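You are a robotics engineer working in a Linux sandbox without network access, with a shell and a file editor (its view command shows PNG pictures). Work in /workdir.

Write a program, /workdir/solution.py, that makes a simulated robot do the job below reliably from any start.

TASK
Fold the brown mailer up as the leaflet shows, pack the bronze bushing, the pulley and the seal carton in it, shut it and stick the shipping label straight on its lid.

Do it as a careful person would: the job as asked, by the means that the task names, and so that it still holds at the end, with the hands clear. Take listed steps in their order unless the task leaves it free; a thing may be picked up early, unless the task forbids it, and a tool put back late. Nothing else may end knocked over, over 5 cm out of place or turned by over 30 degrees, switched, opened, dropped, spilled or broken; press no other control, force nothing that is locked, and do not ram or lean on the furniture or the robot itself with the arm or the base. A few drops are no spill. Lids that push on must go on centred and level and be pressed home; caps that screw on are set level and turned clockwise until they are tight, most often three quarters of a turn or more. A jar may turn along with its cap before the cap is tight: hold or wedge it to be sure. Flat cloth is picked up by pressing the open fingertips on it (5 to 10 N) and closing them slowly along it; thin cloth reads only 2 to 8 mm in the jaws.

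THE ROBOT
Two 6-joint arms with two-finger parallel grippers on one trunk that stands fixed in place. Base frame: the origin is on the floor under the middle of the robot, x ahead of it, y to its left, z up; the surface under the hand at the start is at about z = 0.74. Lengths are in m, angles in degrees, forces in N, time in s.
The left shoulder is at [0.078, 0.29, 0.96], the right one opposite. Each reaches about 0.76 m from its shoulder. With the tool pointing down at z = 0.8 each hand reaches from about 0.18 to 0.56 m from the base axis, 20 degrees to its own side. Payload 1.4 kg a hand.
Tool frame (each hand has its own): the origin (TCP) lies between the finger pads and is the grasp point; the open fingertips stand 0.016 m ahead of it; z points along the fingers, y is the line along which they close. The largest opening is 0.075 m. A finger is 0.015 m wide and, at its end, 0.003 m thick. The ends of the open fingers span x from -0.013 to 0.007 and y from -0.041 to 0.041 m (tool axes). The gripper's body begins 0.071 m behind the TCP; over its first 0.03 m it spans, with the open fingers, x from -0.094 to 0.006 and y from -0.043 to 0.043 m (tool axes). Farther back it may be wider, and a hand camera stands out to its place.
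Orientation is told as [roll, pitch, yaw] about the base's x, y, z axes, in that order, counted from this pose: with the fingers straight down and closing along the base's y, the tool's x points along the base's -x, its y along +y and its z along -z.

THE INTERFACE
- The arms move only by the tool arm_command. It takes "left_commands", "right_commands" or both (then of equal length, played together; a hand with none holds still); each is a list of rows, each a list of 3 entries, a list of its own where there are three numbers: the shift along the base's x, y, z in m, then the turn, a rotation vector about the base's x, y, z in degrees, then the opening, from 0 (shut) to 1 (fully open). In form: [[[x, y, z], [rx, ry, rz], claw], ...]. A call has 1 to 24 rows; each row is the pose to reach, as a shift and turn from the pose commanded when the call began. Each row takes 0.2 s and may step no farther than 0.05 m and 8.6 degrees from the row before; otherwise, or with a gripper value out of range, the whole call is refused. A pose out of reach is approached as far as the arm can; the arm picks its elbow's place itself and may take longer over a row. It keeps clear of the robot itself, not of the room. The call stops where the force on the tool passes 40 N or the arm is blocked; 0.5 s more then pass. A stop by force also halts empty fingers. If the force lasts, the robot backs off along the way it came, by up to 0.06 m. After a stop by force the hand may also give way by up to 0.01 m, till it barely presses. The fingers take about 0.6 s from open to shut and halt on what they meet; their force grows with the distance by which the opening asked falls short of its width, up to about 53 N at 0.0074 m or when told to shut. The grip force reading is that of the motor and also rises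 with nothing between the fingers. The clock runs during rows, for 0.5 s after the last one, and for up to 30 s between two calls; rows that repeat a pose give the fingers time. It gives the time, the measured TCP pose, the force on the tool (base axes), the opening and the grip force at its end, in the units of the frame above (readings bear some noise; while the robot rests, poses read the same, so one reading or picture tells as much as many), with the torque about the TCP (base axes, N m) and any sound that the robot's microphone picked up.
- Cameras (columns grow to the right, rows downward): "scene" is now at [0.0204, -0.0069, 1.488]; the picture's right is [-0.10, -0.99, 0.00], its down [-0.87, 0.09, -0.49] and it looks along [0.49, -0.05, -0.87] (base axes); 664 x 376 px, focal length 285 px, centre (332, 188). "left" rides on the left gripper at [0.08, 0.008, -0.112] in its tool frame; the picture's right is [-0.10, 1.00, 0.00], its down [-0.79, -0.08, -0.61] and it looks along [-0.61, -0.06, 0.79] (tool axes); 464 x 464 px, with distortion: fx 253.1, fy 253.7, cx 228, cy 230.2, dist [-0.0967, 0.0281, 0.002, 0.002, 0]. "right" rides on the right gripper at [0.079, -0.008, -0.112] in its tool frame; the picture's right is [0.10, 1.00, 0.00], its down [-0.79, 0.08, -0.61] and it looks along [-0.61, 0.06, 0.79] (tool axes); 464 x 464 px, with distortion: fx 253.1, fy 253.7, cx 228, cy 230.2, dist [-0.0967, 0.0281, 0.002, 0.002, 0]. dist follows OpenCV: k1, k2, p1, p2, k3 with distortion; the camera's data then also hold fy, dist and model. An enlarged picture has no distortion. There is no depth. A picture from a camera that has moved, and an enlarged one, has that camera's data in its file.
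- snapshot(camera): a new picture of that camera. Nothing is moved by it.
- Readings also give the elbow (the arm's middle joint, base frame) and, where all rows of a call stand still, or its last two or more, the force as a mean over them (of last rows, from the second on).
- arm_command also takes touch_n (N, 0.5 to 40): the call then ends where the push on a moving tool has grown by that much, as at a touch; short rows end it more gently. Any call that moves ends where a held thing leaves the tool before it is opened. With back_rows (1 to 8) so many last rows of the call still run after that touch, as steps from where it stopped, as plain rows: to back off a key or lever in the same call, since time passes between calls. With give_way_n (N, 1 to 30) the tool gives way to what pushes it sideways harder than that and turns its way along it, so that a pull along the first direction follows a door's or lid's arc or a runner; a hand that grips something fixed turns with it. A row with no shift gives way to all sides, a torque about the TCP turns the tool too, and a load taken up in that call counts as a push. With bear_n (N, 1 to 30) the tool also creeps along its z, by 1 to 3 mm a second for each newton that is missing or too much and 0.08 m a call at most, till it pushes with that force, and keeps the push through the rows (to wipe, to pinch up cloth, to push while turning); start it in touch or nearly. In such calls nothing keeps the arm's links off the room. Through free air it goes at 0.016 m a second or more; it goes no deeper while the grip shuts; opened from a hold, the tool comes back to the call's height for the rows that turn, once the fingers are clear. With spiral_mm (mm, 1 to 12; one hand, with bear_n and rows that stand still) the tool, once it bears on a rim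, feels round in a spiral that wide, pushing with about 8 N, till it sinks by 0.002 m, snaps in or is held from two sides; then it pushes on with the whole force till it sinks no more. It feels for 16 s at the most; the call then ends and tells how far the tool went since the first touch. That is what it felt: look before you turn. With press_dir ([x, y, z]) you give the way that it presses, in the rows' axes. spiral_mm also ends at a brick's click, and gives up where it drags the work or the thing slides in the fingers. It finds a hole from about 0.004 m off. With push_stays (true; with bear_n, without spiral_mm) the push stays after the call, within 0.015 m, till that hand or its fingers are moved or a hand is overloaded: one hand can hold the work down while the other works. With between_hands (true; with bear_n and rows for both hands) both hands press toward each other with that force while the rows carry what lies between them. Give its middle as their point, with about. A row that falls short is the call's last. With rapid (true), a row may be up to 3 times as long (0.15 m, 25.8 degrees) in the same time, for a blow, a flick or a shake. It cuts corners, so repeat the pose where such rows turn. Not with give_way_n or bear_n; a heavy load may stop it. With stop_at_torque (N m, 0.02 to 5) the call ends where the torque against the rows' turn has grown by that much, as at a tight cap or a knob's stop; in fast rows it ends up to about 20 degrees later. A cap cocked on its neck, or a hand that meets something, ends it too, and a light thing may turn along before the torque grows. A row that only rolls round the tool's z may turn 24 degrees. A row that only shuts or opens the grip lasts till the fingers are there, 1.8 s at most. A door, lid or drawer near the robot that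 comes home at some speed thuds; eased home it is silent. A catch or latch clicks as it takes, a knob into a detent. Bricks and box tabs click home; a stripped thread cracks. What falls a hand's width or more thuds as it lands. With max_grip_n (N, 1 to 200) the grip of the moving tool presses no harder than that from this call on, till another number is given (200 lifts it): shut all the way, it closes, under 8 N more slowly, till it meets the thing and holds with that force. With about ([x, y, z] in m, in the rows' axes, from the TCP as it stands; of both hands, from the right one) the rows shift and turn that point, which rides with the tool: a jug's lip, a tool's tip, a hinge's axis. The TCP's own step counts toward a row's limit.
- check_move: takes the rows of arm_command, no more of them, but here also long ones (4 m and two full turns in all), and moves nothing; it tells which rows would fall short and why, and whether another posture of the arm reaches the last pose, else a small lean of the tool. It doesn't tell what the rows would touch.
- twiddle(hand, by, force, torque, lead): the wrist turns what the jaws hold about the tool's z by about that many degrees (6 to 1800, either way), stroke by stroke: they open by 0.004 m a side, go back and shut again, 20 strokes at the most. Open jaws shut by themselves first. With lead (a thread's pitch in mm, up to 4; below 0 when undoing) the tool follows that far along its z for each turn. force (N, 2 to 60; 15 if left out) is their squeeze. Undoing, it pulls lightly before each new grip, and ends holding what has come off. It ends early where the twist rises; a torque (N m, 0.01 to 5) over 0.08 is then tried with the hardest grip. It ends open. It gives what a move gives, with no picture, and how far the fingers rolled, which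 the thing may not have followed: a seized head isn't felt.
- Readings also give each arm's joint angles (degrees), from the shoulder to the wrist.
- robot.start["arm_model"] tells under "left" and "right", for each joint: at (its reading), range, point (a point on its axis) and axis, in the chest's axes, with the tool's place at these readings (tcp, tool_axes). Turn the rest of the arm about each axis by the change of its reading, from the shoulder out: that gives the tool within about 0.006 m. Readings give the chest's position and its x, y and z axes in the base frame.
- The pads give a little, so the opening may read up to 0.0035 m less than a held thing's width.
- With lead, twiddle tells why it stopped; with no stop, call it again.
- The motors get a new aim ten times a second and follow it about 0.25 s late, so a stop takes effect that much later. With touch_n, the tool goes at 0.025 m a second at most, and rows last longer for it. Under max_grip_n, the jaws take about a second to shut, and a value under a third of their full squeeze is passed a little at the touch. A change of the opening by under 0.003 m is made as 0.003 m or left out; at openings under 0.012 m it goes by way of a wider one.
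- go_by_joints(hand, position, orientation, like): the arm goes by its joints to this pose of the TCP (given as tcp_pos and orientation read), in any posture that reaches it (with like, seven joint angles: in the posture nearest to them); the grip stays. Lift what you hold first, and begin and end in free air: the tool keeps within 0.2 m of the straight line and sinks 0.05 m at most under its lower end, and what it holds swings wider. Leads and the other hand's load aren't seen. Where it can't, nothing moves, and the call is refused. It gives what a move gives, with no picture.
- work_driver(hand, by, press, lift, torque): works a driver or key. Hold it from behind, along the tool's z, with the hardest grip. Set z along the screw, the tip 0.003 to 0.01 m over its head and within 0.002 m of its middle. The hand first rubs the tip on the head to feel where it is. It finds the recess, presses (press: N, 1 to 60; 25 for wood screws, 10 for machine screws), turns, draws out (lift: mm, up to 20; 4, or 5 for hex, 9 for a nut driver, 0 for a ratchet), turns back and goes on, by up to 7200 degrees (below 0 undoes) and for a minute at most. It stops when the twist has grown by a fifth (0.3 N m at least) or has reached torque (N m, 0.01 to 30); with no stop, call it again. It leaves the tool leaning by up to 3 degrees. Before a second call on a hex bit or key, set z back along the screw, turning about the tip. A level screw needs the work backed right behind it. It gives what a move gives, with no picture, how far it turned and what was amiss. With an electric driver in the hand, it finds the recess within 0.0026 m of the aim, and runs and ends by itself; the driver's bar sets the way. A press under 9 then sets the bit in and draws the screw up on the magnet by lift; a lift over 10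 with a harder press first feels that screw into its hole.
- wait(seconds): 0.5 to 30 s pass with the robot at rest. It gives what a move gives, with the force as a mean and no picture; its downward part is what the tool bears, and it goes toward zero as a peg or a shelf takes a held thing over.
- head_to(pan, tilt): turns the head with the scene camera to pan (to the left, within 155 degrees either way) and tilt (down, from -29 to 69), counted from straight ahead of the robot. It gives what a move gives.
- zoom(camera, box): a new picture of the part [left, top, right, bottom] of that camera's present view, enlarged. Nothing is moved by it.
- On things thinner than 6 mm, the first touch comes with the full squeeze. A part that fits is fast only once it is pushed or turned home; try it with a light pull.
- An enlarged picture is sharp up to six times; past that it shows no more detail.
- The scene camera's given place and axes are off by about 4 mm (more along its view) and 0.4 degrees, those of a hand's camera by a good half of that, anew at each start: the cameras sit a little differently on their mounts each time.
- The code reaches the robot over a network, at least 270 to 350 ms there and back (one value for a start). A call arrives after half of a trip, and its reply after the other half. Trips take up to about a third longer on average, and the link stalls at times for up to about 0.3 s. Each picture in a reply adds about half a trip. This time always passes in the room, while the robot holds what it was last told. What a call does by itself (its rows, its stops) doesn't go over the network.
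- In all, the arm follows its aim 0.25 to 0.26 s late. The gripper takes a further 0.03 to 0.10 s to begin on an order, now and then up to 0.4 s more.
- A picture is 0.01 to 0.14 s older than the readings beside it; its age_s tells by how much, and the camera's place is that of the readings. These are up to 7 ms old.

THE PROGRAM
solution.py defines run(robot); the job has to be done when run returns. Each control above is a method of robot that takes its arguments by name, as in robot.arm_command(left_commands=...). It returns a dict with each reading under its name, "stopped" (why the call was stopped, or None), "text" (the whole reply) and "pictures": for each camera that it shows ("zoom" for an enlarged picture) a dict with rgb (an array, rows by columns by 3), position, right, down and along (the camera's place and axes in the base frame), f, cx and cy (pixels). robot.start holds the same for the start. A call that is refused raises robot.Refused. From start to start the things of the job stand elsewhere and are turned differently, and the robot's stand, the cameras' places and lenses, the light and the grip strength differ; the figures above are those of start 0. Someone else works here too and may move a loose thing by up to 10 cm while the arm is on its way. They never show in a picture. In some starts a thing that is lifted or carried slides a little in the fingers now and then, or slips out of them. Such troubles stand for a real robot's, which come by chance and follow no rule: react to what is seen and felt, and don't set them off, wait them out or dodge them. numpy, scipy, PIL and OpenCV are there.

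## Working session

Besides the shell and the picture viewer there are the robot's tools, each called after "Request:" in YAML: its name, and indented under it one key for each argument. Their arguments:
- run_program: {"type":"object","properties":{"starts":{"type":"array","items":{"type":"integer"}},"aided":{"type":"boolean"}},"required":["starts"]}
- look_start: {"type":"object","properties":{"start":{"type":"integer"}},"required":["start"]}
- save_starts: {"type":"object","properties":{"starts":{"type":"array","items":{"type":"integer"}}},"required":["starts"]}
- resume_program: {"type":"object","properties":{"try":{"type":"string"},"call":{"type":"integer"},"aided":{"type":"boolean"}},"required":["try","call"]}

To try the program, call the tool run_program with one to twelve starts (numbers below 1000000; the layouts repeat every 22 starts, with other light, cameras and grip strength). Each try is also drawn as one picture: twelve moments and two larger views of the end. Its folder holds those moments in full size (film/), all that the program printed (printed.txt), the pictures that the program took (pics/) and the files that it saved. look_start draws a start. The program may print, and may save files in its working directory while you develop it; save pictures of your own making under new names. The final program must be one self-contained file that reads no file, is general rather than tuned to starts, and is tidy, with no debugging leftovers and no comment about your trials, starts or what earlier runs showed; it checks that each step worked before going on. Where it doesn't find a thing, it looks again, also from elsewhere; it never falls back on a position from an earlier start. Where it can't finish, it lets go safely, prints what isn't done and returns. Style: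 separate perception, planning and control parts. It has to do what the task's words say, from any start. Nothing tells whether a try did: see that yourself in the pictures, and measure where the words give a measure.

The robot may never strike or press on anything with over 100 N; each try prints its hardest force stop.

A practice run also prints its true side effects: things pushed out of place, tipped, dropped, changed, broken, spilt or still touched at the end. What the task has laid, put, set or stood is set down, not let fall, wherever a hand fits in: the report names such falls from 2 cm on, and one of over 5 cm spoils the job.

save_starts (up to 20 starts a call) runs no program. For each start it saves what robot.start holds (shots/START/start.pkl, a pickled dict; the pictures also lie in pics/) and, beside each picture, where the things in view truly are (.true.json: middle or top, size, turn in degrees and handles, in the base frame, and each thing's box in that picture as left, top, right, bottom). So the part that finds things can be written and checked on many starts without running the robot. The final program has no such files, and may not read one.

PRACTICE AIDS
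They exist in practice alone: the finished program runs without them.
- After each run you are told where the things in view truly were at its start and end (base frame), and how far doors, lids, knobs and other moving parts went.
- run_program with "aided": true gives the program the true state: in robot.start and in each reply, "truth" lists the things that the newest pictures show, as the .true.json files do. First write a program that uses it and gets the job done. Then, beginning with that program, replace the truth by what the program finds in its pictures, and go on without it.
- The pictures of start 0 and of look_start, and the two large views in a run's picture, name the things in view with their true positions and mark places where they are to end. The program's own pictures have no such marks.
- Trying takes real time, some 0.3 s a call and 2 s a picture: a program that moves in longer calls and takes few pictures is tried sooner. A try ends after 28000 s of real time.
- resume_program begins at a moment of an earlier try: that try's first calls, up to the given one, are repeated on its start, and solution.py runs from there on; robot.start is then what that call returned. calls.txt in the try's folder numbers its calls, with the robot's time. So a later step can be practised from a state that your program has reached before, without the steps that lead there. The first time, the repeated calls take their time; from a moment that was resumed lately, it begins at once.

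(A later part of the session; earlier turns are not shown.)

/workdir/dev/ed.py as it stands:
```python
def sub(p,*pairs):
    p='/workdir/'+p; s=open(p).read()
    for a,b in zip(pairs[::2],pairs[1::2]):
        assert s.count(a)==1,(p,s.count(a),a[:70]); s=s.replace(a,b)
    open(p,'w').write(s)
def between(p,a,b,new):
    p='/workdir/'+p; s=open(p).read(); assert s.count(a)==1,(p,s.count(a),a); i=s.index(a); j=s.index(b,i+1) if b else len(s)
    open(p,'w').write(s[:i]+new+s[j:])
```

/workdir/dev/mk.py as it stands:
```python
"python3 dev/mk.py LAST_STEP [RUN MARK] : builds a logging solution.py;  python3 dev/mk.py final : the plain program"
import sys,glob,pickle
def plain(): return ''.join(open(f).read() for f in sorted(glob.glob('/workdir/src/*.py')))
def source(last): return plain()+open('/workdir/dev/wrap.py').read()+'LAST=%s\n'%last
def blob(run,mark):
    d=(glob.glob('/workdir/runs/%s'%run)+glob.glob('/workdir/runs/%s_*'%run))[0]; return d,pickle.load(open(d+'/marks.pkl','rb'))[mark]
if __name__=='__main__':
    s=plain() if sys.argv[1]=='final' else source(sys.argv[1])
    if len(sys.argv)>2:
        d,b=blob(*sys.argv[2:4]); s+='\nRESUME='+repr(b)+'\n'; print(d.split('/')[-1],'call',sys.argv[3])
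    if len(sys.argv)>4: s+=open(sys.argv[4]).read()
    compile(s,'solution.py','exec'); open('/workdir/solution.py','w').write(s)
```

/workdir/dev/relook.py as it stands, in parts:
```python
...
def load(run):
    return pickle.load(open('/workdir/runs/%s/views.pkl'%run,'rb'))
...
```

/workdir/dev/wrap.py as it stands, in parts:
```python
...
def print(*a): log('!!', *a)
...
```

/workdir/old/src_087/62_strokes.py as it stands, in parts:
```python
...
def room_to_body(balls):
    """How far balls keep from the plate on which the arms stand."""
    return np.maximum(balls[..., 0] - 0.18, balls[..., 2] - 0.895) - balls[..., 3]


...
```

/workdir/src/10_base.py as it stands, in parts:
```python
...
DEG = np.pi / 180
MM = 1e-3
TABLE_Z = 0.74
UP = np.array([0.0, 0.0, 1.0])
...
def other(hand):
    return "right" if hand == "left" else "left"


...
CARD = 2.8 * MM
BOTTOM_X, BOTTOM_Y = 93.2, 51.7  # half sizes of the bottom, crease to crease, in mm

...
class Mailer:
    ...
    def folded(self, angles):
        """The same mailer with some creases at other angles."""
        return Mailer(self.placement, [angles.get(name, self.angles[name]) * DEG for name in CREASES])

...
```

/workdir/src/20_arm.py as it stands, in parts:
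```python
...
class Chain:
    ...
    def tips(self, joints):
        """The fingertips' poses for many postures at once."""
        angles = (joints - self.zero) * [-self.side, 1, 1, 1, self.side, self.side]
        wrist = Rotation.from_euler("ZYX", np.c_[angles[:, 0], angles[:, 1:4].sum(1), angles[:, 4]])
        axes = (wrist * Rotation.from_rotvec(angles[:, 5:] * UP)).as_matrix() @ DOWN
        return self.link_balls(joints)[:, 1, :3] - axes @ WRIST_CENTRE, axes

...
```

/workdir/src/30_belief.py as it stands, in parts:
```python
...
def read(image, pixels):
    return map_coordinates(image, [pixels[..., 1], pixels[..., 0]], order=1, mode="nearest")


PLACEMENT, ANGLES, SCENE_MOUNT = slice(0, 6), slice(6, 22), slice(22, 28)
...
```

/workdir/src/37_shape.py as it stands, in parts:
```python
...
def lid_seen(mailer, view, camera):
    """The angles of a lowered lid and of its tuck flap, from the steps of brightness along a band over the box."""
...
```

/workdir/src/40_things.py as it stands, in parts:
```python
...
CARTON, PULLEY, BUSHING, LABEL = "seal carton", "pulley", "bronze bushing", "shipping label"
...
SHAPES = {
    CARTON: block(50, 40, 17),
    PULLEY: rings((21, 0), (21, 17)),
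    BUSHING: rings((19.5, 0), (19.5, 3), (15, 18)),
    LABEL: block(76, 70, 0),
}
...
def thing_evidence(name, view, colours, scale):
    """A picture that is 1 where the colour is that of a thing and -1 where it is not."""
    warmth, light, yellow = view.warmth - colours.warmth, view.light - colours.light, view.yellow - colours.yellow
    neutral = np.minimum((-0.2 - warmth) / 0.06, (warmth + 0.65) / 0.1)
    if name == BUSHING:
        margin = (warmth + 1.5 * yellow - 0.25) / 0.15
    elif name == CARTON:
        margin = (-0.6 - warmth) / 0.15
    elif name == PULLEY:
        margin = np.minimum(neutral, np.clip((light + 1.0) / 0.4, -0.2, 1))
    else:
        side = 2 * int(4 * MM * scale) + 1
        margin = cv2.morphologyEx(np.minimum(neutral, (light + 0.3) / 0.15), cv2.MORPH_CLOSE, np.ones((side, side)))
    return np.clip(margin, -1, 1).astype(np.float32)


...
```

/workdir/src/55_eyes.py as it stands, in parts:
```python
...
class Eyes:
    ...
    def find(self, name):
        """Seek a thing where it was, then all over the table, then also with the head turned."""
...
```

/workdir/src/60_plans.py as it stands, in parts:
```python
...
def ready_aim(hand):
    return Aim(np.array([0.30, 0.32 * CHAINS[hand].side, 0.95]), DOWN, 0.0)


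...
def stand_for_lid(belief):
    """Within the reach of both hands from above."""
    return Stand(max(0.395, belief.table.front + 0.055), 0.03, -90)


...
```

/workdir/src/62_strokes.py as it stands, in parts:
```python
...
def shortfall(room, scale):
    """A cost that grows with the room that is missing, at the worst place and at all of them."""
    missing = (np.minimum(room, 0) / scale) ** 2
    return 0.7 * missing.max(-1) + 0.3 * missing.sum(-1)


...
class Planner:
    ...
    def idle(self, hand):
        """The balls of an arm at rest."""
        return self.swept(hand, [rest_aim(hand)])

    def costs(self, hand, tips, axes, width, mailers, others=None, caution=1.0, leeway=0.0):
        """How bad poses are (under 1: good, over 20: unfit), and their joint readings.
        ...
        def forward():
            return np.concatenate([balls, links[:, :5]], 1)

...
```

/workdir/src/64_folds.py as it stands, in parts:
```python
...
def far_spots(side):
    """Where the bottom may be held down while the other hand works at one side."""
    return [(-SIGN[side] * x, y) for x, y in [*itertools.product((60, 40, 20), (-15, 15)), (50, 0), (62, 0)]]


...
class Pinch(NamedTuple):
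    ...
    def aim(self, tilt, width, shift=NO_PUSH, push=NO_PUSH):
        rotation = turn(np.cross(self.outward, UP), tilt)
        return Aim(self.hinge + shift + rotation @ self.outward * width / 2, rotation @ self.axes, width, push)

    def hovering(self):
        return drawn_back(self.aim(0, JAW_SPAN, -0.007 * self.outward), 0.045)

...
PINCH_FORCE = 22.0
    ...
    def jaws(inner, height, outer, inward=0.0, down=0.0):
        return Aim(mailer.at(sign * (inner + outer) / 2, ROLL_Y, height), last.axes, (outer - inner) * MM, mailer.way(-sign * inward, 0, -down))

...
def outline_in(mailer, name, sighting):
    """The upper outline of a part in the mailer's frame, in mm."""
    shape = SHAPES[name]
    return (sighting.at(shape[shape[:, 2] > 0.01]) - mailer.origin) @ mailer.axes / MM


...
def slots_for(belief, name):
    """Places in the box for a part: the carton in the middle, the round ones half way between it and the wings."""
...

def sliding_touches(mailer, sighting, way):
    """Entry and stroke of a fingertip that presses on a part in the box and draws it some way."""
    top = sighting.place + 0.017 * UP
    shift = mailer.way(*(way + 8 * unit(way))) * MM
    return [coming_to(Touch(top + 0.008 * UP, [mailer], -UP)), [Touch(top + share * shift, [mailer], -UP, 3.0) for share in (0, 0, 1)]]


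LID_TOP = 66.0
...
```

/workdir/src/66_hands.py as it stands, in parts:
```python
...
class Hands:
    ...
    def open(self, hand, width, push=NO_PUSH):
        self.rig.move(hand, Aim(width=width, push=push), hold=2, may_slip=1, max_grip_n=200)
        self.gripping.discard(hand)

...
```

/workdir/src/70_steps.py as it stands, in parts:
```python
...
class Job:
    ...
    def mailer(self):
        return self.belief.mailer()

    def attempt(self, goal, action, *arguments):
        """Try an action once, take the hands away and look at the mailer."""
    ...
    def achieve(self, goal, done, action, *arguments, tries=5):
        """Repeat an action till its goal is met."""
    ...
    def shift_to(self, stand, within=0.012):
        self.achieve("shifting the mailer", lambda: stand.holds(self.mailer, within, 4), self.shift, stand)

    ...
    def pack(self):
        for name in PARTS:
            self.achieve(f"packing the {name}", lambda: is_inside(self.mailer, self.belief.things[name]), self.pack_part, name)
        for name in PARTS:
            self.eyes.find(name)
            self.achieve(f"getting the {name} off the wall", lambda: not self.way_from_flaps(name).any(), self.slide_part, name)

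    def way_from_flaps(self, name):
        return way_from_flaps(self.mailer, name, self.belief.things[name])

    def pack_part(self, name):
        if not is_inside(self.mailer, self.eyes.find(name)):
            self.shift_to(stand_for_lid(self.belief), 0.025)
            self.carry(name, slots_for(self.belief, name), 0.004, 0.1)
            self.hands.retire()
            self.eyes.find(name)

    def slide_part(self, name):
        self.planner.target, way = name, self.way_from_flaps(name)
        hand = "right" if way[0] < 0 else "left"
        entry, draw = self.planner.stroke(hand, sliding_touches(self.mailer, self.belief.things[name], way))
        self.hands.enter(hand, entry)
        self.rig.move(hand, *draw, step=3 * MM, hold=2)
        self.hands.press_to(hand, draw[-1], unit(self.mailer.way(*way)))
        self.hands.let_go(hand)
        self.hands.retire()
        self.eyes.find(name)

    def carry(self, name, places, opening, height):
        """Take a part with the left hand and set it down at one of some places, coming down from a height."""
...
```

```bash
cd /workdir && sed -n 95,289p src/50_rig.py; awk 'length>142{print FILENAME":"FNR": "$0}' src/*.py
```

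```text
    def balls(self, joints=None, width=None):
        """The room that the arm takes up, now or at other readings."""
        joints, width = self.joints if joints is None else joints, self.width if width is None else width
        return self.chain.balls(joints + self.errors(joints, NO_PUSH), width) + np.r_[self.belief.mean[BASE_SHIFT[self.hand]], 0]

    def row_after(self, last, wanted, width, push):
        sliding = np.clip(last.sliding + (wanted - last.wanted) / (0.25 * DEG), -1, 1)
        command = wanted + sliding * self.chain.friction(wanted) + self.chain.push_torques(wanted, push) / SERVO_STIFFNESS
        return Row(wanted, command, width, push, sliding)

    def line(self, last, start, end, count):
        """Rows along a straight line between two aims."""
        rows, swing = [], log_rot(end.axes @ start.axes.T)
        for share in np.arange(1, count + 1) / count:
            tip, push = start.tip + share * (end.tip - start.tip), start.push + share * (end.push - start.push)
            wanted = self.joints_for(tip, exp_rot(share * swing) @ start.axes, push)
            if wanted is None:
                raise Failure(f"the {self.hand} hand cannot reach {np.round(tip, 3)}")
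            last = self.row_after(last, wanted, start.width + share * (end.width - start.width), push)
            rows.append(last)
        return rows

    def sweep(self, last, wanted, width):
        """Rows along a straight line of the joints."""
        first, count = last, int(np.abs(wanted - last.wanted).max() / (6 * DEG)) + 1
        rows = []
        for share in np.arange(1, count + 1) / count:
            last = self.row_after(last, first.wanted + share * (wanted - first.wanted), width, NO_PUSH)
            rows.append(last)
        return rows

    def miss(self):
        """From the fingertips to their aim, along the tool's axes."""
        tip, axes = self.pose()
        return (self.aim().tip - tip) @ axes

    def correction(self):
        """A row that takes out, with the wrist, what the sticking of the joints has left across the tool."""
        row, change = self.row, np.zeros(6)
        slopes = self.chain.tip_slopes(self.joints)[3:5] @ self.pose()[1][:, :2]
        change[3:5] = np.linalg.solve(slopes @ slopes.T + 1e-4 * np.eye(2), slopes @ self.miss()[:2])
        moved = np.abs(change) > 0.15 * DEG
        onward = moved & (change * row.sliding > 0)
        command = np.where(onward, row.command + change, row.command)
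        command = np.where(moved & ~onward, self.joints + change + np.sign(change) * self.chain.friction(self.joints), command)
        return row._replace(command=command, sliding=np.where(moved, np.sign(change), row.sliding))

    def step_between(self, first, second):
        """The shift and turn (degrees) of the commanded TCP from one row to another."""
        (start, start_axes), (end, end_axes) = (self.chain.forward(row.command)[:2] for row in (first, second))
        return end - start, log_rot(end_axes @ start_axes.T) / DEG


class Rig:
    """The robot's controls, in true poses."""

    def __init__(self, robot, belief):
        self.robot = robot
        self.arms = {hand: Arm(hand, belief, robot.start) for hand in HANDS}
        self.clicks = 0

    def call(self, control, **arguments):
        try:
            reply = getattr(self.robot, control)(**arguments)
        except self.robot.Refused as refusal:
            raise Stopped(str(refusal))
        for arm in self.arms.values():
            arm.read(reply)
        self.clicks += "click" in str(reply.get("heard"))
        return reply

    def play(self, rows, hold=0, may_slip=0, **options):
        """Run rows for one or both hands, then rest for some more."""
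        count = max(map(len, rows.values())) + hold
        rows = {hand: self.led(hand_rows + hand_rows[-1:] * (count - len(hand_rows))) for hand, hand_rows in rows.items()}
        steps = self.shortened([self.arms[hand] for hand in rows], zip(*rows.values()))
        while steps:
            part, steps = steps[:ROWS_PER_CALL], steps[ROWS_PER_CALL:]
            done = [[self.arms[hand].row for hand in rows]] + part
            reply = self.send(dict(zip(rows, zip(*part))), options)
            trouble = reply["stopped"] or next((f"{key}: {reply[key]}" for key in reply if "reach" in key), None)
            if trouble:
                number = min(row_of(trouble), len(part))
                left = dict(zip(rows, map(list, zip(*done[number:] + steps))))
                left = {hand: left.get(hand, [arm.row]) for hand, arm in self.arms.items()}
                for hand, row in zip(rows, done[number - 1]):
                    self.arms[hand].row = row
                for hand in self.arms if reply["stopped"] else rows:
                    self.arms[hand].stay_here()
                if may_slip and "held thing left" in trouble:
                    return self.play(left, 1, may_slip - 1, **options)
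                raise Stopped(trouble)
        return reply

    def send(self, rows, options):
        commands = {
            hand + "_commands": [
                [*(v.tolist() for v in self.arms[hand].step_between(self.arms[hand].row, row)), float(np.clip(row.width / JAW_SPAN, 0, 1))]
                for row in hand_rows
            ]
            for hand, hand_rows in rows.items()
        }
        reply = self.call("arm_command", **commands, **options)
        for hand, hand_rows in rows.items():
            self.arms[hand].row = hand_rows[-1]
        return reply

    @staticmethod
    def led(rows):
        """The same rows with the slow wrist joints commanded a little early."""
        return [a._replace(command=a.command + WRIST_DELAY * (b.wanted - a.wanted)) for a, b in zip(rows, rows[1:] + rows[-1:])]

    @staticmethod
    def shortened(arms, steps):
        """The same steps, with those divided that are longer than the robot allows."""
        result, last = [], [arm.row for arm in arms]
        for step in steps:
            sizes = [arm.step_between(a, b) for arm, a, b in zip(arms, last, step)]
            count = 1 + int(max(max(np.linalg.norm(shift) / 0.046, np.linalg.norm(swing) / 8.0) for shift, swing in sizes))
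            for share in np.arange(1, count + 1) / count:
                result.append([b._replace(command=a.command + share * (b.command - a.command)) for a, b in zip(last, step)])
            last = step
        return result

    def move_together(self, paths, step=20 * MM, spin=5.0, hold=0, **options):
        """Lead the hands through equally many aims, in straight lines of at most step and spin a row."""
        starts = {hand: self.arms[hand].aim() for hand in paths}
        rows = {hand: [self.arms[hand].row] for hand in paths}
        for aims in zip(*paths.values()):
            ends, count = {}, 1
            for (hand, start), aim in zip(starts.items(), aims):
                end = ends[hand] = Aim(*(old if new is None else new for old, new in zip(start, aim)))
                count = max(count, np.linalg.norm(end.tip - start.tip) / step, np.linalg.norm(end.push - start.push) / 4,
                            np.linalg.norm(log_rot(end.axes @ start.axes.T)) / DEG / spin)
            for hand in paths:
                rows[hand] += self.arms[hand].line(rows[hand][-1], starts[hand], ends[hand], int(np.ceil(count - 0.01)))
            starts = ends
        return self.play({hand: rows[hand][1:] for hand in paths}, hold, **options)

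    def move(self, hand, *aims, **options):
        return self.move_together({hand: aims}, **options)

    def approach(self, hand, aim):
        """Go to an aim next to something, slowly at the last, and settle there."""
        way = aim.tip - self.arms[hand].aim().tip
        if np.linalg.norm(way) > 0.02:
            self.move(hand, aim._replace(tip=aim.tip - 0.015 * unit(way)))
        self.move(hand, aim, step=5 * MM, hold=2)
        self.settle(hand)

    def swing(self, routes, hold=0):
        """Take hands through free air by way of far-off aims, joint by joint."""
        rows = {}
        for hand, aims in routes.items():
            arm = self.arms[hand]
            rows[hand] = [arm.row]
            for aim in aims:
                wanted, last = arm.joints_for(aim.tip, aim.axes), rows[hand][-1]
                if wanted is None:
                    raise Failure(f"the {hand} hand cannot reach {np.round(aim.tip, 3)}")
                rows[hand] += [last] + arm.sweep(last, wanted, last.width if aim.width is None else aim.width)
        self.play({hand: hand_rows[2:] for hand, hand_rows in rows.items()}, hold)

    def settle(self, *hands, within=1.2 * MM, tries=3):
        """Work hands that hang free closer to their aims."""
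        for _ in range(tries):
            arms = [self.arms[hand] for hand in hands]
            rows = {arm.hand: [arm.correction()] for arm in arms if np.linalg.norm(arm.miss()[:2]) > within}
            if not rows:
                return
            self.play(rows, hold=1)

    def view(self, name, box=None):
        """A new picture of a camera, or of a part of its field."""
        if box is None:
            picture = self.robot.snapshot(camera=name)["pictures"][name]
        else:
            picture = self.robot.zoom(camera=name, box=[int(round(side)) for side in box])["pictures"]["zoom"]
        return View(name, picture, {hand: arm.joints for hand, arm in self.arms.items()},
                    {hand: arm.width for hand, arm in self.arms.items()})

    def turn_head(self, pan, tilt):
        self.call("head_to", pan=pan, tilt=tilt)

    def wait(self, seconds):
        self.call("wait", seconds=seconds)

    def resync(self, hand):
        """After a stop, make the robot's command to a free arm agree with the arm's readings again."""
        reply, arm = self.call("wait", seconds=0.5), self.arms[hand]
        arm.stay_here()
        self.call("go_by_joints", hand=hand, position=list(reply[hand + "_tcp_pos"]),
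                  orientation=list(reply[hand + "_orientation"]), like=list(reply[hand + "_joint angles"]))
        arm.adrift = False
src/55_eyes.py:72:             state = np.r_[state[PLACEMENT], [*mailer.folded({**wings, **lid_seen(mailer, view, search.camera)}).angles.values()] * np.array(DEG)]
src/60_plans.py:206:         cost, number = planner.choose(hand, paths, [[mailer]] * 4, planner.idle(other(hand)), np.array([(lean / 30) ** 2 for lean, _ in ways]))
src/60_plans.py:212:         cost = left[0] + right[0] + 60 * (left[2] + right[2]) / (left[1] + right[1]) - 60 + 1 / max(np.linalg.norm(left[3].tip - right[3].tip), MM)
src/62_strokes.py:123:         add(shortfall(balls[..., 2] - balls[..., 3] - 2 * spare / caution - leeway[numbers] - TABLE_Z, 3 * MM) + shortfall(room_to_body(forward()), 4 * MM)
src/62_strokes.py:181:             costs = costs[best] + np.max([self.costs(hand, tips[best] + way, axes[best], 0.0, mailers[:1], None, 1.8)[0] for way in ways_up], 0)
src/62_strokes.py:212:         handy = [ready_aim(hand)] + [shifted(end, far) for end in (here, aim) for shifted in (raised, drawn_back) for far in (0.04, 0.08, 0.14)]
src/64_folds.py:65:         pinches = [Pinch(mailer.at(*spot, 2.8), outward, length * MM, leaning(side * along, lean, side * along), tilt) for spot, side, lean in ways]
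src/64_folds.py:67:             hand, [[pinch.hovering()] + [pinch.aim(a, pinch.length + 4 * MM, 4 * MM * UP, -PINCH_FORCE * UP) for a in (-3, 20, tilt)] for pinch in pinches],
src/64_folds.py:69:             np.array([(way[2] / 30) ** 2 + 2000 * max(planner.belief.table.front + 0.015 - pinch.hinge[0], 0) for way, pinch in zip(ways, pinches)]),
src/64_folds.py:95:             touch_on(mailer, "tuck flap", (-60, 252), {"back wall": a, "lid": 0.45 * a, "tuck flap": tuck + a, **brushed}, 0.3) for a in (10, 20, 30)
src/64_folds.py:238:         return Aim(mailer.at(sign * (inner + outer) / 2, ROLL_Y, height), last.axes, (outer - inner) * MM, mailer.way(-sign * inward, 0, -down))
src/64_folds.py:243:     down = [jaws(72, 54, 110, 0, 3), jaws(68, 44, 108, 0, 2), jaws(68, 30, 104, 0, 2), jaws(68, 18, 101, 0, 2), jaws(68, 9, 100, 0, 3), jaws(72, 8, 100, 0, 2)]
src/64_folds.py:267:     sequences = [[wall_grip(stage, *way) for stage in stages] for way in itertools.product((-40, -25, 25, 40), (-1, 1), (-35, -20, 0, 20, 35))]
src/64_folds.py:338:         sway = np.interp(angle, [start, start + 20, 105, 135, 150, 163, 172, 174], [lid, lid + 7, lid, lid - 7, *(min(lid - 12, -36) - np.array([0, 7, 14, 18]))])
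src/64_folds.py:413:     push = [touch_on(mailer, "lid", (0, 200), {"lid": angle, "tuck flap": 182 - angle}, force) for angle, force in ((lid, 1), (84, 4), (90, 10))]
src/64_folds.py:540:     return [label_grip(label_place(mailer), 35 - n * LABEL_STRIP, 57 - n * LABEL_STRIP, skew, lean, camera)._replace(width=0.0) for n in range(3)]
src/64_folds.py:550:     places = [mailer.at(LABEL_X + x, y, LID_TOP) for x, y in ((0, 0), (24, 22), (24, -2), (24, -25), (0, -25), (-24, -25), (-24, -2), (-24, 22))]
src/70_steps.py:281:         entry, push = self.held_stroke(hand, lambda mailer: nudge_touches(mailer, end, SIGN[hand] * x, height, goal), far_spots(hand), 12, shapes)
src/70_steps.py:376:                     rig.move(hand, Aim(np.r_[arm.aim().tip[:2], arm.pose()[0][2] - 4 * MM], push=-force * UP), step=4 * MM, hold=1, may_slip=3)
```

```bash
cd /workdir && for r in 115 118 119 120; do for d in runs/${r}_start*; do echo -n "$(basename $d | cut -d_ -f1,2) "; for n in "seal carton" "pulley" "bronze bushing"; do grep "spot $n" $d/log.txt | tail -1 | sed -E 's/.*true \(([^)]*)\) tilt (.*)/\1 t\2/' | tr '\n' ' '; done; echo; done; done | grep -v -E "t0 .* t0 .* t0 $"
python3 - <<'E'
import sys,ast,glob
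sys.path.insert(0,'dev')
from ed import sub
def tree(): return ast.dump(ast.parse(''.join(open(f).read() for f in sorted(glob.glob('src/*.py')))))
before=tree()
sub('src/60_plans.py',
'''planner.idle(other(hand)), np.array([(lean / 30) ** 2 for lean, _ in ways]))''','''planner.idle(other(hand)),
                                      np.array([(lean / 30) ** 2 for lean, _ in ways]))''',
'''cost = left[0] + right[0] + 60 * (left[2] + right[2]) / (left[1] + right[1]) - 60 + 1 / max(np.linalg.norm(left[3].tip - right[3].tip), MM)''',
'''cost = (left[0] + right[0] + 60 * (left[2] + right[2]) / (left[1] + right[1]) - 60
                + 1 / max(np.linalg.norm(left[3].tip - right[3].tip), MM))''')
print(tree()==before)
E
sed -n 120,126p src/62_strokes.py; sed -n 60,72p src/64_folds.py; sed -n 92,98p src/64_folds.py
```

```text
115_start35 405,46,751,180 t0 408,-9,751,-86 t0 406,83,760,76 t30 
120_start225 405,50,751,82 t0 407,-11,751,153 t0 429,85,761,44 t35 
True
        def large():
            return np.concatenate([balls[:, shape[:, 3] > 5 * MM], links], 1)

        add(shortfall(balls[..., 2] - balls[..., 3] - 2 * spare / caution - leeway[numbers] - TABLE_Z, 3 * MM) + shortfall(room_to_body(forward()), 4 * MM)
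            + shortfall(self.belief.table.back - 0.01 - large()[..., 0] - large()[..., 3], 5 * MM)
            + shortfall(np.linalg.norm(links[:, 5:, :3] - balls[:, -1:, :3], axis=2) - 0.085, 5 * MM))
        rods = [ends @ np.swapaxes(axes[numbers], 1, 2) + tips[numbers, None] for ends in hand_rods(width)]
    spots, outward, length = PINCHES[crease]
    outward = mailer.way(*outward, 0)
    along, options = np.cross(outward, UP), []
    for tilt, hand in itertools.product((36, 44, 52), HANDS):
        ways = list(itertools.product(spots, (-1, 1), range(-30, 46, 10)))
        pinches = [Pinch(mailer.at(*spot, 2.8), outward, length * MM, leaning(side * along, lean, side * along), tilt) for spot, side, lean in ways]
        cost, number = planner.choose(
            hand, [[pinch.hovering()] + [pinch.aim(a, pinch.length + 4 * MM, 4 * MM * UP, -PINCH_FORCE * UP) for a in (-3, 20, tilt)] for pinch in pinches],
            [[mailer.folded({crease: a})] for a in (0, 0, 17, tilt - 3)], planner.idle(other(hand)),
            np.array([(way[2] / 30) ** 2 + 2000 * max(planner.belief.table.front + 0.015 - pinch.hinge[0], 0) for way, pinch in zip(ways, pinches)]),
        )
        options.append((cost + (52 - tilt) / 6, hand, pinches[number]))
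    return best_option(options)
    if start < 25:
        entry = coming_to(Touch(mailer.at(-90, 262, 6), [mailer]), 0.05)[::4]
        lift = [Touch(mailer.at(-64, 260, 6), [mailer])] + [
            touch_on(mailer, "tuck flap", (-60, 252), {"back wall": a, "lid": 0.45 * a, "tuck flap": tuck + a, **brushed}, 0.3) for a in (10, 20, 30)
        ] + [touch_on(mailer, "lid", (-70, 165), {"back wall": 42, "lid": 12, **brushed}, 0.7)]
    return [entry, lift, [arc(a) for a in (55, 70, 90, 110, 130)], [arc(a) for a in (140, 150, 158)]]
```

```bash
cd /workdir && python3 - <<'E'
import sys,ast,glob
sys.path.insert(0,'dev')
from ed import sub
def tree(): return ast.dump(ast.parse(''.join(open(f).read() for f in sorted(glob.glob('src/*.py')))))
before=tree()
sub('src/62_strokes.py',
''' - TABLE_Z, 3 * MM) + shortfall(room_to_body(forward()), 4 * MM)''',''' - TABLE_Z, 3 * MM)
            + shortfall(room_to_body(forward()), 4 * MM)''',
'''costs = costs[best] + np.max([self.costs(hand, tips[best] + way, axes[best], 0.0, mailers[:1], None, 1.8)[0] for way in ways_up], 0)''',
'''costs = costs[best] + np.max([self.costs(hand, tips[best] + way, axes[best], 0.0, mailers[:1], None, 1.8)[0]
                                          for way in ways_up], 0)''',
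'''handy = [ready_aim(hand)] + [shifted(end, far) for end in (here, aim) for shifted''','''handy = [ready_aim(hand)] + [shifted(end, far) for end in (here, aim)
                                     for shifted''')
sub('src/64_folds.py',
'''side * along), tilt) for spot, side, lean in ways]''','''side * along), tilt)
                   for spot, side, lean in ways]''',
'''            hand, [[pinch.hovering()] + [pinch.aim(a, pinch.length + 4 * MM, 4 * MM * UP, -PINCH_FORCE * UP) for a in (-3, 20, tilt)] for pinch in pinches],''',
'''            hand,
            [[pinch.hovering()] + [pinch.aim(a, pinch.length + 4 * MM, 4 * MM * UP, -PINCH_FORCE * UP) for a in (-3, 20, tilt)]
             for pinch in pinches],''',
''' - pinch.hinge[0], 0) for way, pinch in zip(ways, pinches)]),''',''' - pinch.hinge[0], 0)
                      for way, pinch in zip(ways, pinches)]),''',
'''**brushed}, 0.3) for a in (10, 20, 30)''','''**brushed}, 0.3)
            for a in (10, 20, 30)''',
'''last.axes, (outer - inner) * MM, mailer.way(-sign * inward, 0, -down))''','''last.axes, (outer - inner) * MM,
                   mailer.way(-sign * inward, 0, -down))''',
'''jaws(68, 30, 104, 0, 2), jaws(68, 18, 101, 0, 2)''','''jaws(68, 30, 104, 0, 2),
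            jaws(68, 18, 101, 0, 2)''',
'''for stage in stages] for way in itertools.product((-40''','''for stage in stages]
                 for way in itertools.product((-40''',
'''163, 172, 174], [lid, lid + 7''','''163, 172, 174],
                         [lid, lid + 7''',
'''182 - angle}, force) for angle, force in''','''182 - angle}, force)
            for angle, force in''',
'''skew, lean, camera)._replace(width=0.0) for n in range(3)]''','''skew, lean, camera)._replace(width=0.0)
            for n in range(3)]''',
'''y, LID_TOP) for x, y in ((0, 0), (24, 22)''','''y, LID_TOP)
              for x, y in ((0, 0), (24, 22)''')
sub('src/70_steps.py',
'''height, goal), far_spots(hand), 12, shapes)''','''height, goal),
                                       far_spots(hand), 12, shapes)''',
'''push=-force * UP), step=4 * MM, hold=1, may_slip=3)

        sink''','''push=-force * UP),
                             step=4 * MM, hold=1, may_slip=3)

        sink''')
print('same tree', tree()==before)
sub('src/55_eyes.py',
'''            state = np.r_[state[PLACEMENT], [*mailer.folded({**wings, **lid_seen(mailer, view, search.camera)}).angles.values()] * np.array(DEG)]''',
'''            angles = mailer.folded({**wings, **lid_seen(mailer, view, search.camera)}).angles
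            state = np.r_[state[PLACEMENT], np.radians(list(angles.values()))]''')
sub('src/10_base.py','''BOTTOM_X, BOTTOM_Y = 93.2, 51.7  # half sizes of the bottom, crease to crease, in mm''','''BOTTOM_Y = 51.7  # from the bottom's middle to the creases of the front and back walls, in mm''')
sub('src/70_steps.py','''            self.shift_to(stand_for_lid(self.belief), 0.025)
            self.carry(''','''            self.shift_to(stand_for_lid(self.belief), 0.025)
            if name != CARTON:
                self.eyes.find(CARTON)  # it takes up the middle, and may have been pushed aside
            self.carry(''')
E
grep -n "^PARTS\|PARTS =" src/*.py; grep -n "BOTTOM_X" -r dev/*.py | head -3; sed -n 420,470p src/64_folds.py; cat dev/dd.sh
```

```text
same tree True
src/40_things.py:12:PARTS = (CARTON, PULLEY, BUSHING)
    lid = min(mailer.angles["lid"], 80)
    first = touch_on(mailer, "lid", (0, 200), {"lid": lid - 8}, shapes=[{}])
    push = [touch_on(mailer, "lid", (0, 200), {"lid": angle, "tuck flap": 182 - angle}, force)
            for angle, force in ((lid, 1), (84, 4), (90, 10))]
    return [coming_to(first, 0.04)[::2], push]


# ======================================================================================
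# Planning: the parts and the label
# ======================================================================================

CLEAR_X, CLEAR_Y = 71.0, -40.0  # the wings and the tuck flap come down beyond these lines
GRIP_HEIGHTS = {CARTON: 0.0, PULLEY: 0.0, BUSHING: 7 * MM}  # of the fingertips: the bushing is taken above its flange


class Carry(NamedTuple):
    take: Aim
    put: Aim
    width: float


def radius_of(name):
    """The radius of a round part's top."""
    return np.hypot(*SHAPES[name][-1, :2])


def above(aim, height):
    """An aim some way up, half along the tool's lean, with the fingers left as they are."""
    return Aim(aim.tip + height * aim.axes[:, 2] * [0.5, 0.5, 1] / aim.axes[2, 2], aim.axes)


def plan_take(planner, name, headings):
    """The cost of the left hand's best grip on a part, as upright as it can be, and that grip."""
    place, grips, leans = planner.belief.things[name].place, [], np.array([0, 12, 20, 28, 36, 44, 50])
    for lean, heading in itertools.product(leans, headings):
        toward = np.array([cos(heading), sin(heading), 0])
        offset = sin(lean) * (7 * UP - 12 * toward) * MM  # a corner of the pads is lowest, and their middle meets the part's
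        grips.append(Aim(place + offset + GRIP_HEIGHTS[name] * UP, leaning(toward, lean, toward), 0.068))
    cost, number = planner.choose("left", [[raised(aim, 5 * MM), drawn_back(aim, 0.08)] for aim in grips],
                                  [[planner.belief.mailer()]] * 2, None, np.repeat(leans / 8, len(headings)) ** 2)
    return cost, grips[number]


def plan_put(planner, name, take, places, width):
    """The cost and the aim of setting a part down at one of some places: narrow way along the box, maybe tilted on its rim."""
    mailer = planner.belief.mailer()
    body = (planner.belief.things[name].at(SHAPES[name]) - take.tip) @ take.axes
    tilts = np.degrees(np.arccos(np.clip(ATTITUDES[:, 2] @ take.axes[2], -1, 1)))
    puts, penalties = [], []
    for place, number in itertools.product(places, np.flatnonzero(tilts < 28)):
        points = body @ ATTITUDES[number].T
#!/bin/bash
# dev/dd.sh RUN_startN [LAST] [python]: dry run from the end of the bearings
cd /workdir; m=$(grep -m1 "== laying out\|== making room" runs/$1/log.txt | grep -o "^#[0-9]*" | tr -d '#')
OMP_NUM_THREADS=1 OPENBLAS_NUM_THREADS=1 timeout 560 python3 dev/dry.py $1 $m ${2:-8} "Dev.step=1;$3" > tmp/dry_$1.txt 2>&1
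```

```bash
cd /workdir && grep -l "off the wall" runs/*/log.txt | while read f; do echo -n "$(basename $(dirname $f)): "; grep "> getting" $f | sed 's/.*getting the //' | tr '\n' ';'; echo; done | tail -30; grep -n "SHAPES" -A8 src/40_things.py | head -30
```

```text
093_start8: bronze bushing off the wall;bronze bushing off the wall;bronze bushing off the wall;
094_start8: bronze bushing off the wall;
109_start16: bronze bushing off the wall;
109_start19: bronze bushing off the wall;
110_start29: bronze bushing off the wall;
118_start203: bronze bushing off the wall;
118_start210: pulley off the wall;pulley off the wall;
119_start217: bronze bushing off the wall;
120_start226: pulley off the wall;
13:SHAPES = {
14-    CARTON: block(50, 40, 17),
15-    PULLEY: rings((21, 0), (21, 17)),
16-    BUSHING: rings((19.5, 0), (19.5, 3), (15, 18)),
17-    LABEL: block(76, 70, 0),
18-}
19-FEEDER_TOP = TABLE_Z + 0.075
20-FEEDER_MIDDLE = np.array([0.0, 0.048, 0.0])  # from the middle of the label that it offers
21-
--
58:    camera, shape = belief.camera(view)[0], SHAPES[name]
59-    evidence = thing_evidence(name, view, belief.colours[view.name], camera.scale_at(near))
60-    cell, inner, outer = 2.5 * MM, 0.8 * shape[:, 1].max(), np.linalg.norm(shape[:, :2], axis=1).max()
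61-    steps = np.arange(-int(1.6 * outer / cell), int(1.6 * outer / cell) + 1) * cell
62-    radii = np.hypot(*np.meshgrid(steps, steps))
63-    disc, ring = radii < inner, (radii > 1.25 * outer) & (radii < 1.6 * outer)
64-    steps = np.arange(-reach - 2 * outer, reach + 2 * outer, cell)
65-    top = top_view(evidence, camera, near[0] + steps, near[1] + steps, near[2] + shape[:, 2].mean())
66-    scores = cv2.filter2D(top, -1, disc / disc.sum() - ring / ring.sum())
```

```bash
cd /workdir && python3 - <<'E'
import sys
sys.path.insert(0,'dev')
from ed import sub
sub('src/64_folds.py','''def sliding_touches(''','''def way_from_flange(belief):
    """How far the carton has to go, in mm of the box's frame, if the bushing's flange would come down on it."""
    mailer = belief.mailer()
    slot = (slots_for(belief, BUSHING)[0] - mailer.origin) @ mailer.axes / MM
    overlap = slot[0] + SHAPES[BUSHING][:, 0].max() / MM - outline_in(mailer, CARTON, belief.things[CARTON])[:, 0].min()
    return np.array([overlap if overlap > 5 else 0.0, 0, 0])


def sliding_touches(''')
sub('src/70_steps.py','''            self.achieve(f"packing the {name}", lambda''','''            if name == BUSHING:
                self.make_room_in_box()
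            self.achieve(f"packing the {name}", lambda''',
'''            self.achieve(f"getting the {name} off the wall", lambda: not self.way_from_flaps(name).any(), self.slide_part, name)

''','''            self.achieve(f"getting the {name} off the wall", lambda: not self.way_from_flaps(name).any(),
                         lambda: self.slide_part(name, self.way_from_flaps(name)))

    def make_room_in_box(self):
        """Slide the carton back to the middle if the pulley has pushed it aside."""
        self.eyes.find(CARTON)
        way = way_from_flange(self.belief)
        if way.any():
            self.attempt("sliding the carton", self.slide_part, CARTON, way)

''',
'''            if name != CARTON:
                self.eyes.find(CARTON)  # it takes up the middle, and may have been pushed aside
''','',
'''    def slide_part(self, name):
        self.planner.target, way = name, self.way_from_flaps(name)
''','''    def slide_part(self, name, way):
        self.planner.target = name
''')
E
cat dev/wrap.py | grep -n "RESUME\|attempt\|def run" -A3 | head -80; python3 - <<'E'
import pickle,glob
d=glob.glob('/workdir/runs/120_start225*')[0]; print(d,[k for k in pickle.load(open(d+'/marks.pkl','rb'))][-16:])
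E
```

```text
109:_achieve = Job.attempt
110-def achieve(s, goal, action, *arguments, **k):
111-    def act(*a):
112-        mark()
--
117:Job.attempt = achieve
118:def run(robot):
119-    if 'left_tcp_pos' not in robot.start: robot.start.update({k: v for k, v in pickle.load(open('/workdir/shots/0/start.pkl', 'rb')).items() if k != 'truth'})
120-    job = Dev.job = Job(Proxy(robot)); t = time.time()
121:    if 'RESUME' in globals(): restore_state(job, RESUME)
122-    try:
123-        if 'experiment' in globals() and experiment(job): return
124-        for Dev.step, (name, step) in list(enumerate(job.steps()))[Dev.step:LAST + 1]:
/workdir/runs/120_start225 ['363', '391', '410', '422', '471', '518', '556', '606', '670', '695', '720', '749', '785', '802', '820', '842']
```

```bash
cd /workdir && python3 dev/mk.py 6 120_start225 720
```

```text
120_start225 call 720
```

Request:
resume_program:
  try: "120_start225"
  call: 720
  aided: true

```text
start 225: the program ran to its end; ended at 1803 s after 55 calls; force stops 0; side effects: none; picture: runs/121_start225/film.png
truly, at the start (base frame, m): brown mailer middle [0.353, 0.16, 0.741], turned -91.0 degrees; bronze bushing middle [0.293, 0.471, 0.749], turned 61.0 degrees; brown mailer inside top [0.357, 0.16, 0.743], turned -91.0 degrees; pulley middle [0.457, 0.446, 0.748], turned 45.0 degrees; seal carton middle [0.604, 0.356, 0.748], turned 109.0 degrees; shipping label middle [0.375, -0.267, 0.815], turned -94.0 degrees; label feeder middle [0.423, -0.27, 0.777], turned -94.0 degrees; brown mailer left inner wall middle [0.358, 0.354, 0.741], turned to -0.0 degrees (shut 90.0, open 0.0); brown mailer left wall top middle [0.357, 0.32, 0.741], turned to -0.0 degrees (shut 90.0, open 0.0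); brown mailer left front ear middle [0.274, 0.275, 0.741], turned to -0.0 degrees (shut 90.0, open 0.0); brown mailer left outer wall middle [0.356, 0.285, 0.741], turned to -0.0 degrees (shut 90.0, open 0.0); brown mailer left back ear middle [0.437, 0.271, 0.741], turned to 0.0 degrees (shut 90.0, open 0.0); brown mailer front wall middle [0.27, 0.162, 0.741], turned to 0.0 degrees (shut 90.0, open 0.0); brown mailer left lid wing middle [0.52, 0.261, 0.741], turned to 0.0 degrees (shut 90.0, open 0.0); brown mailer back wall middle [0.436, 0.158, 0.741], turned to -0.0 degrees (shut 90.0, open 0.0); brown mailer right inner wall middle [0.348, -0.034, 0.741], turned to -0.0 degrees (shut 90.0, open 0.0)
truly, at the end (base frame, m): brown mailer middle [0.393, 0.028, 0.741], turned -90.0 degrees; bronze bushing middle [0.418, 0.083, 0.761], turned 50.0 degrees; brown mailer inside top [0.397, 0.028, 0.743], turned -90.0 degrees; pulley middle [0.391, -0.012, 0.751], turned 151.0 degrees; seal carton middle [0.393, 0.048, 0.751], turned 80.0 degrees; shipping label middle [0.375, -0.267, 0.815], turned -94.0 degrees; label feeder middle [0.423, -0.27, 0.777], turned -94.0 degrees; brown mailer left wall top middle [0.393, 0.119, 0.805], turned to 80.8 degrees (shut 90.0, open 0.0); brown mailer left outer wall middle [0.393, 0.122, 0.773], turned to 89.6 degrees (shut 90.0, open 0.0); brown mailer left lid wing middle [0.447, 0.107, 0.859], turned to 97.1 degrees (shut 90.0, open 0.0)
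truly, parts that move: brown mailer left inner wall turns from 90 (shut) to 0 (open) degrees: -0 at the start, -0 to 111 on the way, 98.5 at the end; brown mailer left wall top turns from 90 (shut) to 0 (open) degrees: -0 at the start, -0.3 to 98.5 on the way, 80.8 at the end; brown mailer left front ear turns from 90 (shut) to 0 (open) degrees: -0 at the start, -78 to 172 on the way, 89.5 at the end; brown mailer left outer wall turns from 90 (shut) to 0 (open) degrees: -0 at the start, -0.1 to 90.6 on the way, 89.6 at the end; brown mailer left back ear turns from 90 (shut) to 0 (open) degrees: 0 at the start, -62.7 to 172 on the way, 89.5 at the end; brown mailer front wall turns from 90 (shut) to 0 (open) degrees: 0 at the start, 0 to 162.8 on the way, 90.3 at the end; brown mailer left lid wing turns from 90 (shut) to 0 (open) degrees: 0 at the start, 0 to 172 on the way, 97.1 at the end; brown mailer back wall turns from 90 (shut) to 0 (open) degrees: -0 at the start, -0.1 to 157.5 on the way, 89.5 at the end
```

```bash
cd /workdir && cat runs/121_start225/log.txt | cut -c1-200; ls runs/121_start225/pics | grep png | tr '\n' ' '
```

```text
#720 == packing the parts (0 s)
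#721 spot seal carton p0 (405,49,-96) q0.78 true (403,50,751,82) tilt 0
#721 > sliding the carton
  #732 spot seal carton p1 (410,25,-98) q0.76 true (409,26,751,82) tilt 0
#733 look p2 2s (412,6,-87) d(2,-1,-0) bw=89 fw=90 lbe=90 lfe=90 lI=98 lW=97 lO=90 lT=81 l=-26 rfe=90 rI=99 rT=80 tf=72 
#733 > packing the bronze bushing
  #734 spot bronze bushing p3 (294,471,13) q0.90 true (293,471,749,61) tilt 0
  #734 > shifting the mailer
    plan left z [0.0, 0.0, -1.0] x [-1.0, 0.0, 0.0] cost 0.0
    #736 glance p4 1s (412,6,-87) d(3,-1,-0)  
  #747 look p5 2s (393,29,-90) d(3,-1,-0)  
  carry lean 0 cost 4.2
  carry take lean 0 put tilt 19 z [0.13, 0.31, -0.94] x [-1.0, 0.0, -0.1]
  #749 hand bronze bushing p6 (293,475,30) q0.75 true (293,471,749,61) tilt 0
  #760 glance p7 1s (393,29,-90) d(3,-2,-0)  
  #771 spot bronze bushing p8 (424,82,-94) q0.78 true (418,83,761,50) tilt 34
#772 look p9 2s (393,28,-90) d(3,-1,-0)  
#773 spot seal carton p10 (394,47,-99) q0.76 true (393,48,751,80) tilt 0
#774 spot pulley p11 (392,-13,-54) q0.94 true (391,-12,751,151) tilt 0
#775 spot bronze bushing p12 (424,82,-75) q0.79 true (418,83,761,50) tilt 34
FINISHED
calls 775 real 121 s
785_zoom.png 786_zoom.png 797_zoom.png 798_zoom.png 799_zoom.png 801_zoom.png 812_zoom.png 815_left.png 826_zoom.png 837_zoom.png 838_zoom.png 839_zoom.png 840_zoom.png 841_zoom.png 
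```

```bash
cd /workdir && python3 - <<'E'
import sys,re
sys.path.insert(0,'dev')
from ed import sub
s=open('src/64_folds.py').read()
a=s.index('def way_from_flange'); b=s.index('def sliding_touches(')
open('src/64_folds.py','w').write(s[:a]+s[b:])
s=open('src/70_steps.py').read()
a=s.index('    def make_room_in_box'); b=s.index('    def way_from_flaps')
open('src/70_steps.py','w').write(s[:a]+s[b:])
sub('src/70_steps.py','''            if name == BUSHING:
                self.make_room_in_box()
''','',
'''.any(),
                         lambda: self.slide_part(name, self.way_from_flaps(name)))''','''.any(), self.slide_part, name)''',
'''    def slide_part(self, name, way):
        self.planner.target = name
''','''    def slide_part(self, name):
        self.planner.target, way = name, self.way_from_flaps(name)
''')
E
python3 - <<'E'
import ast,glob,difflib
def src(d): return ast.unparse(ast.parse(''.join(open(f).read() for f in sorted(glob.glob('/workdir/'+d+'/*.py'))))).splitlines()
for l in difflib.unified_diff(src('old/src_120'),src('src'),lineterm='',n=0): print(l[:200])
E
python3 dev/mk.py final && python3 -c "import solution; print('imports', solution.run)"; rm -rf __pycache__
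```

```text
--- 
+++ 
@@ -54 +54 @@
-BOTTOM_X, BOTTOM_Y = (93.2, 51.7)
+BOTTOM_Y = 51.7
@@ -1289 +1289,2 @@
-            state = np.r_[state[PLACEMENT], [*mailer.folded({**wings, **lid_seen(mailer, view, search.camera)}).angles.values()] * np.array(DEG)]
+            angles = mailer.folded({**wings, **lid_seen(mailer, view, search.camera)}).angles
+            state = np.r_[state[PLACEMENT], np.radians(list(angles.values()))]
imports <function run at 0x7f6fc7543ce0>
```

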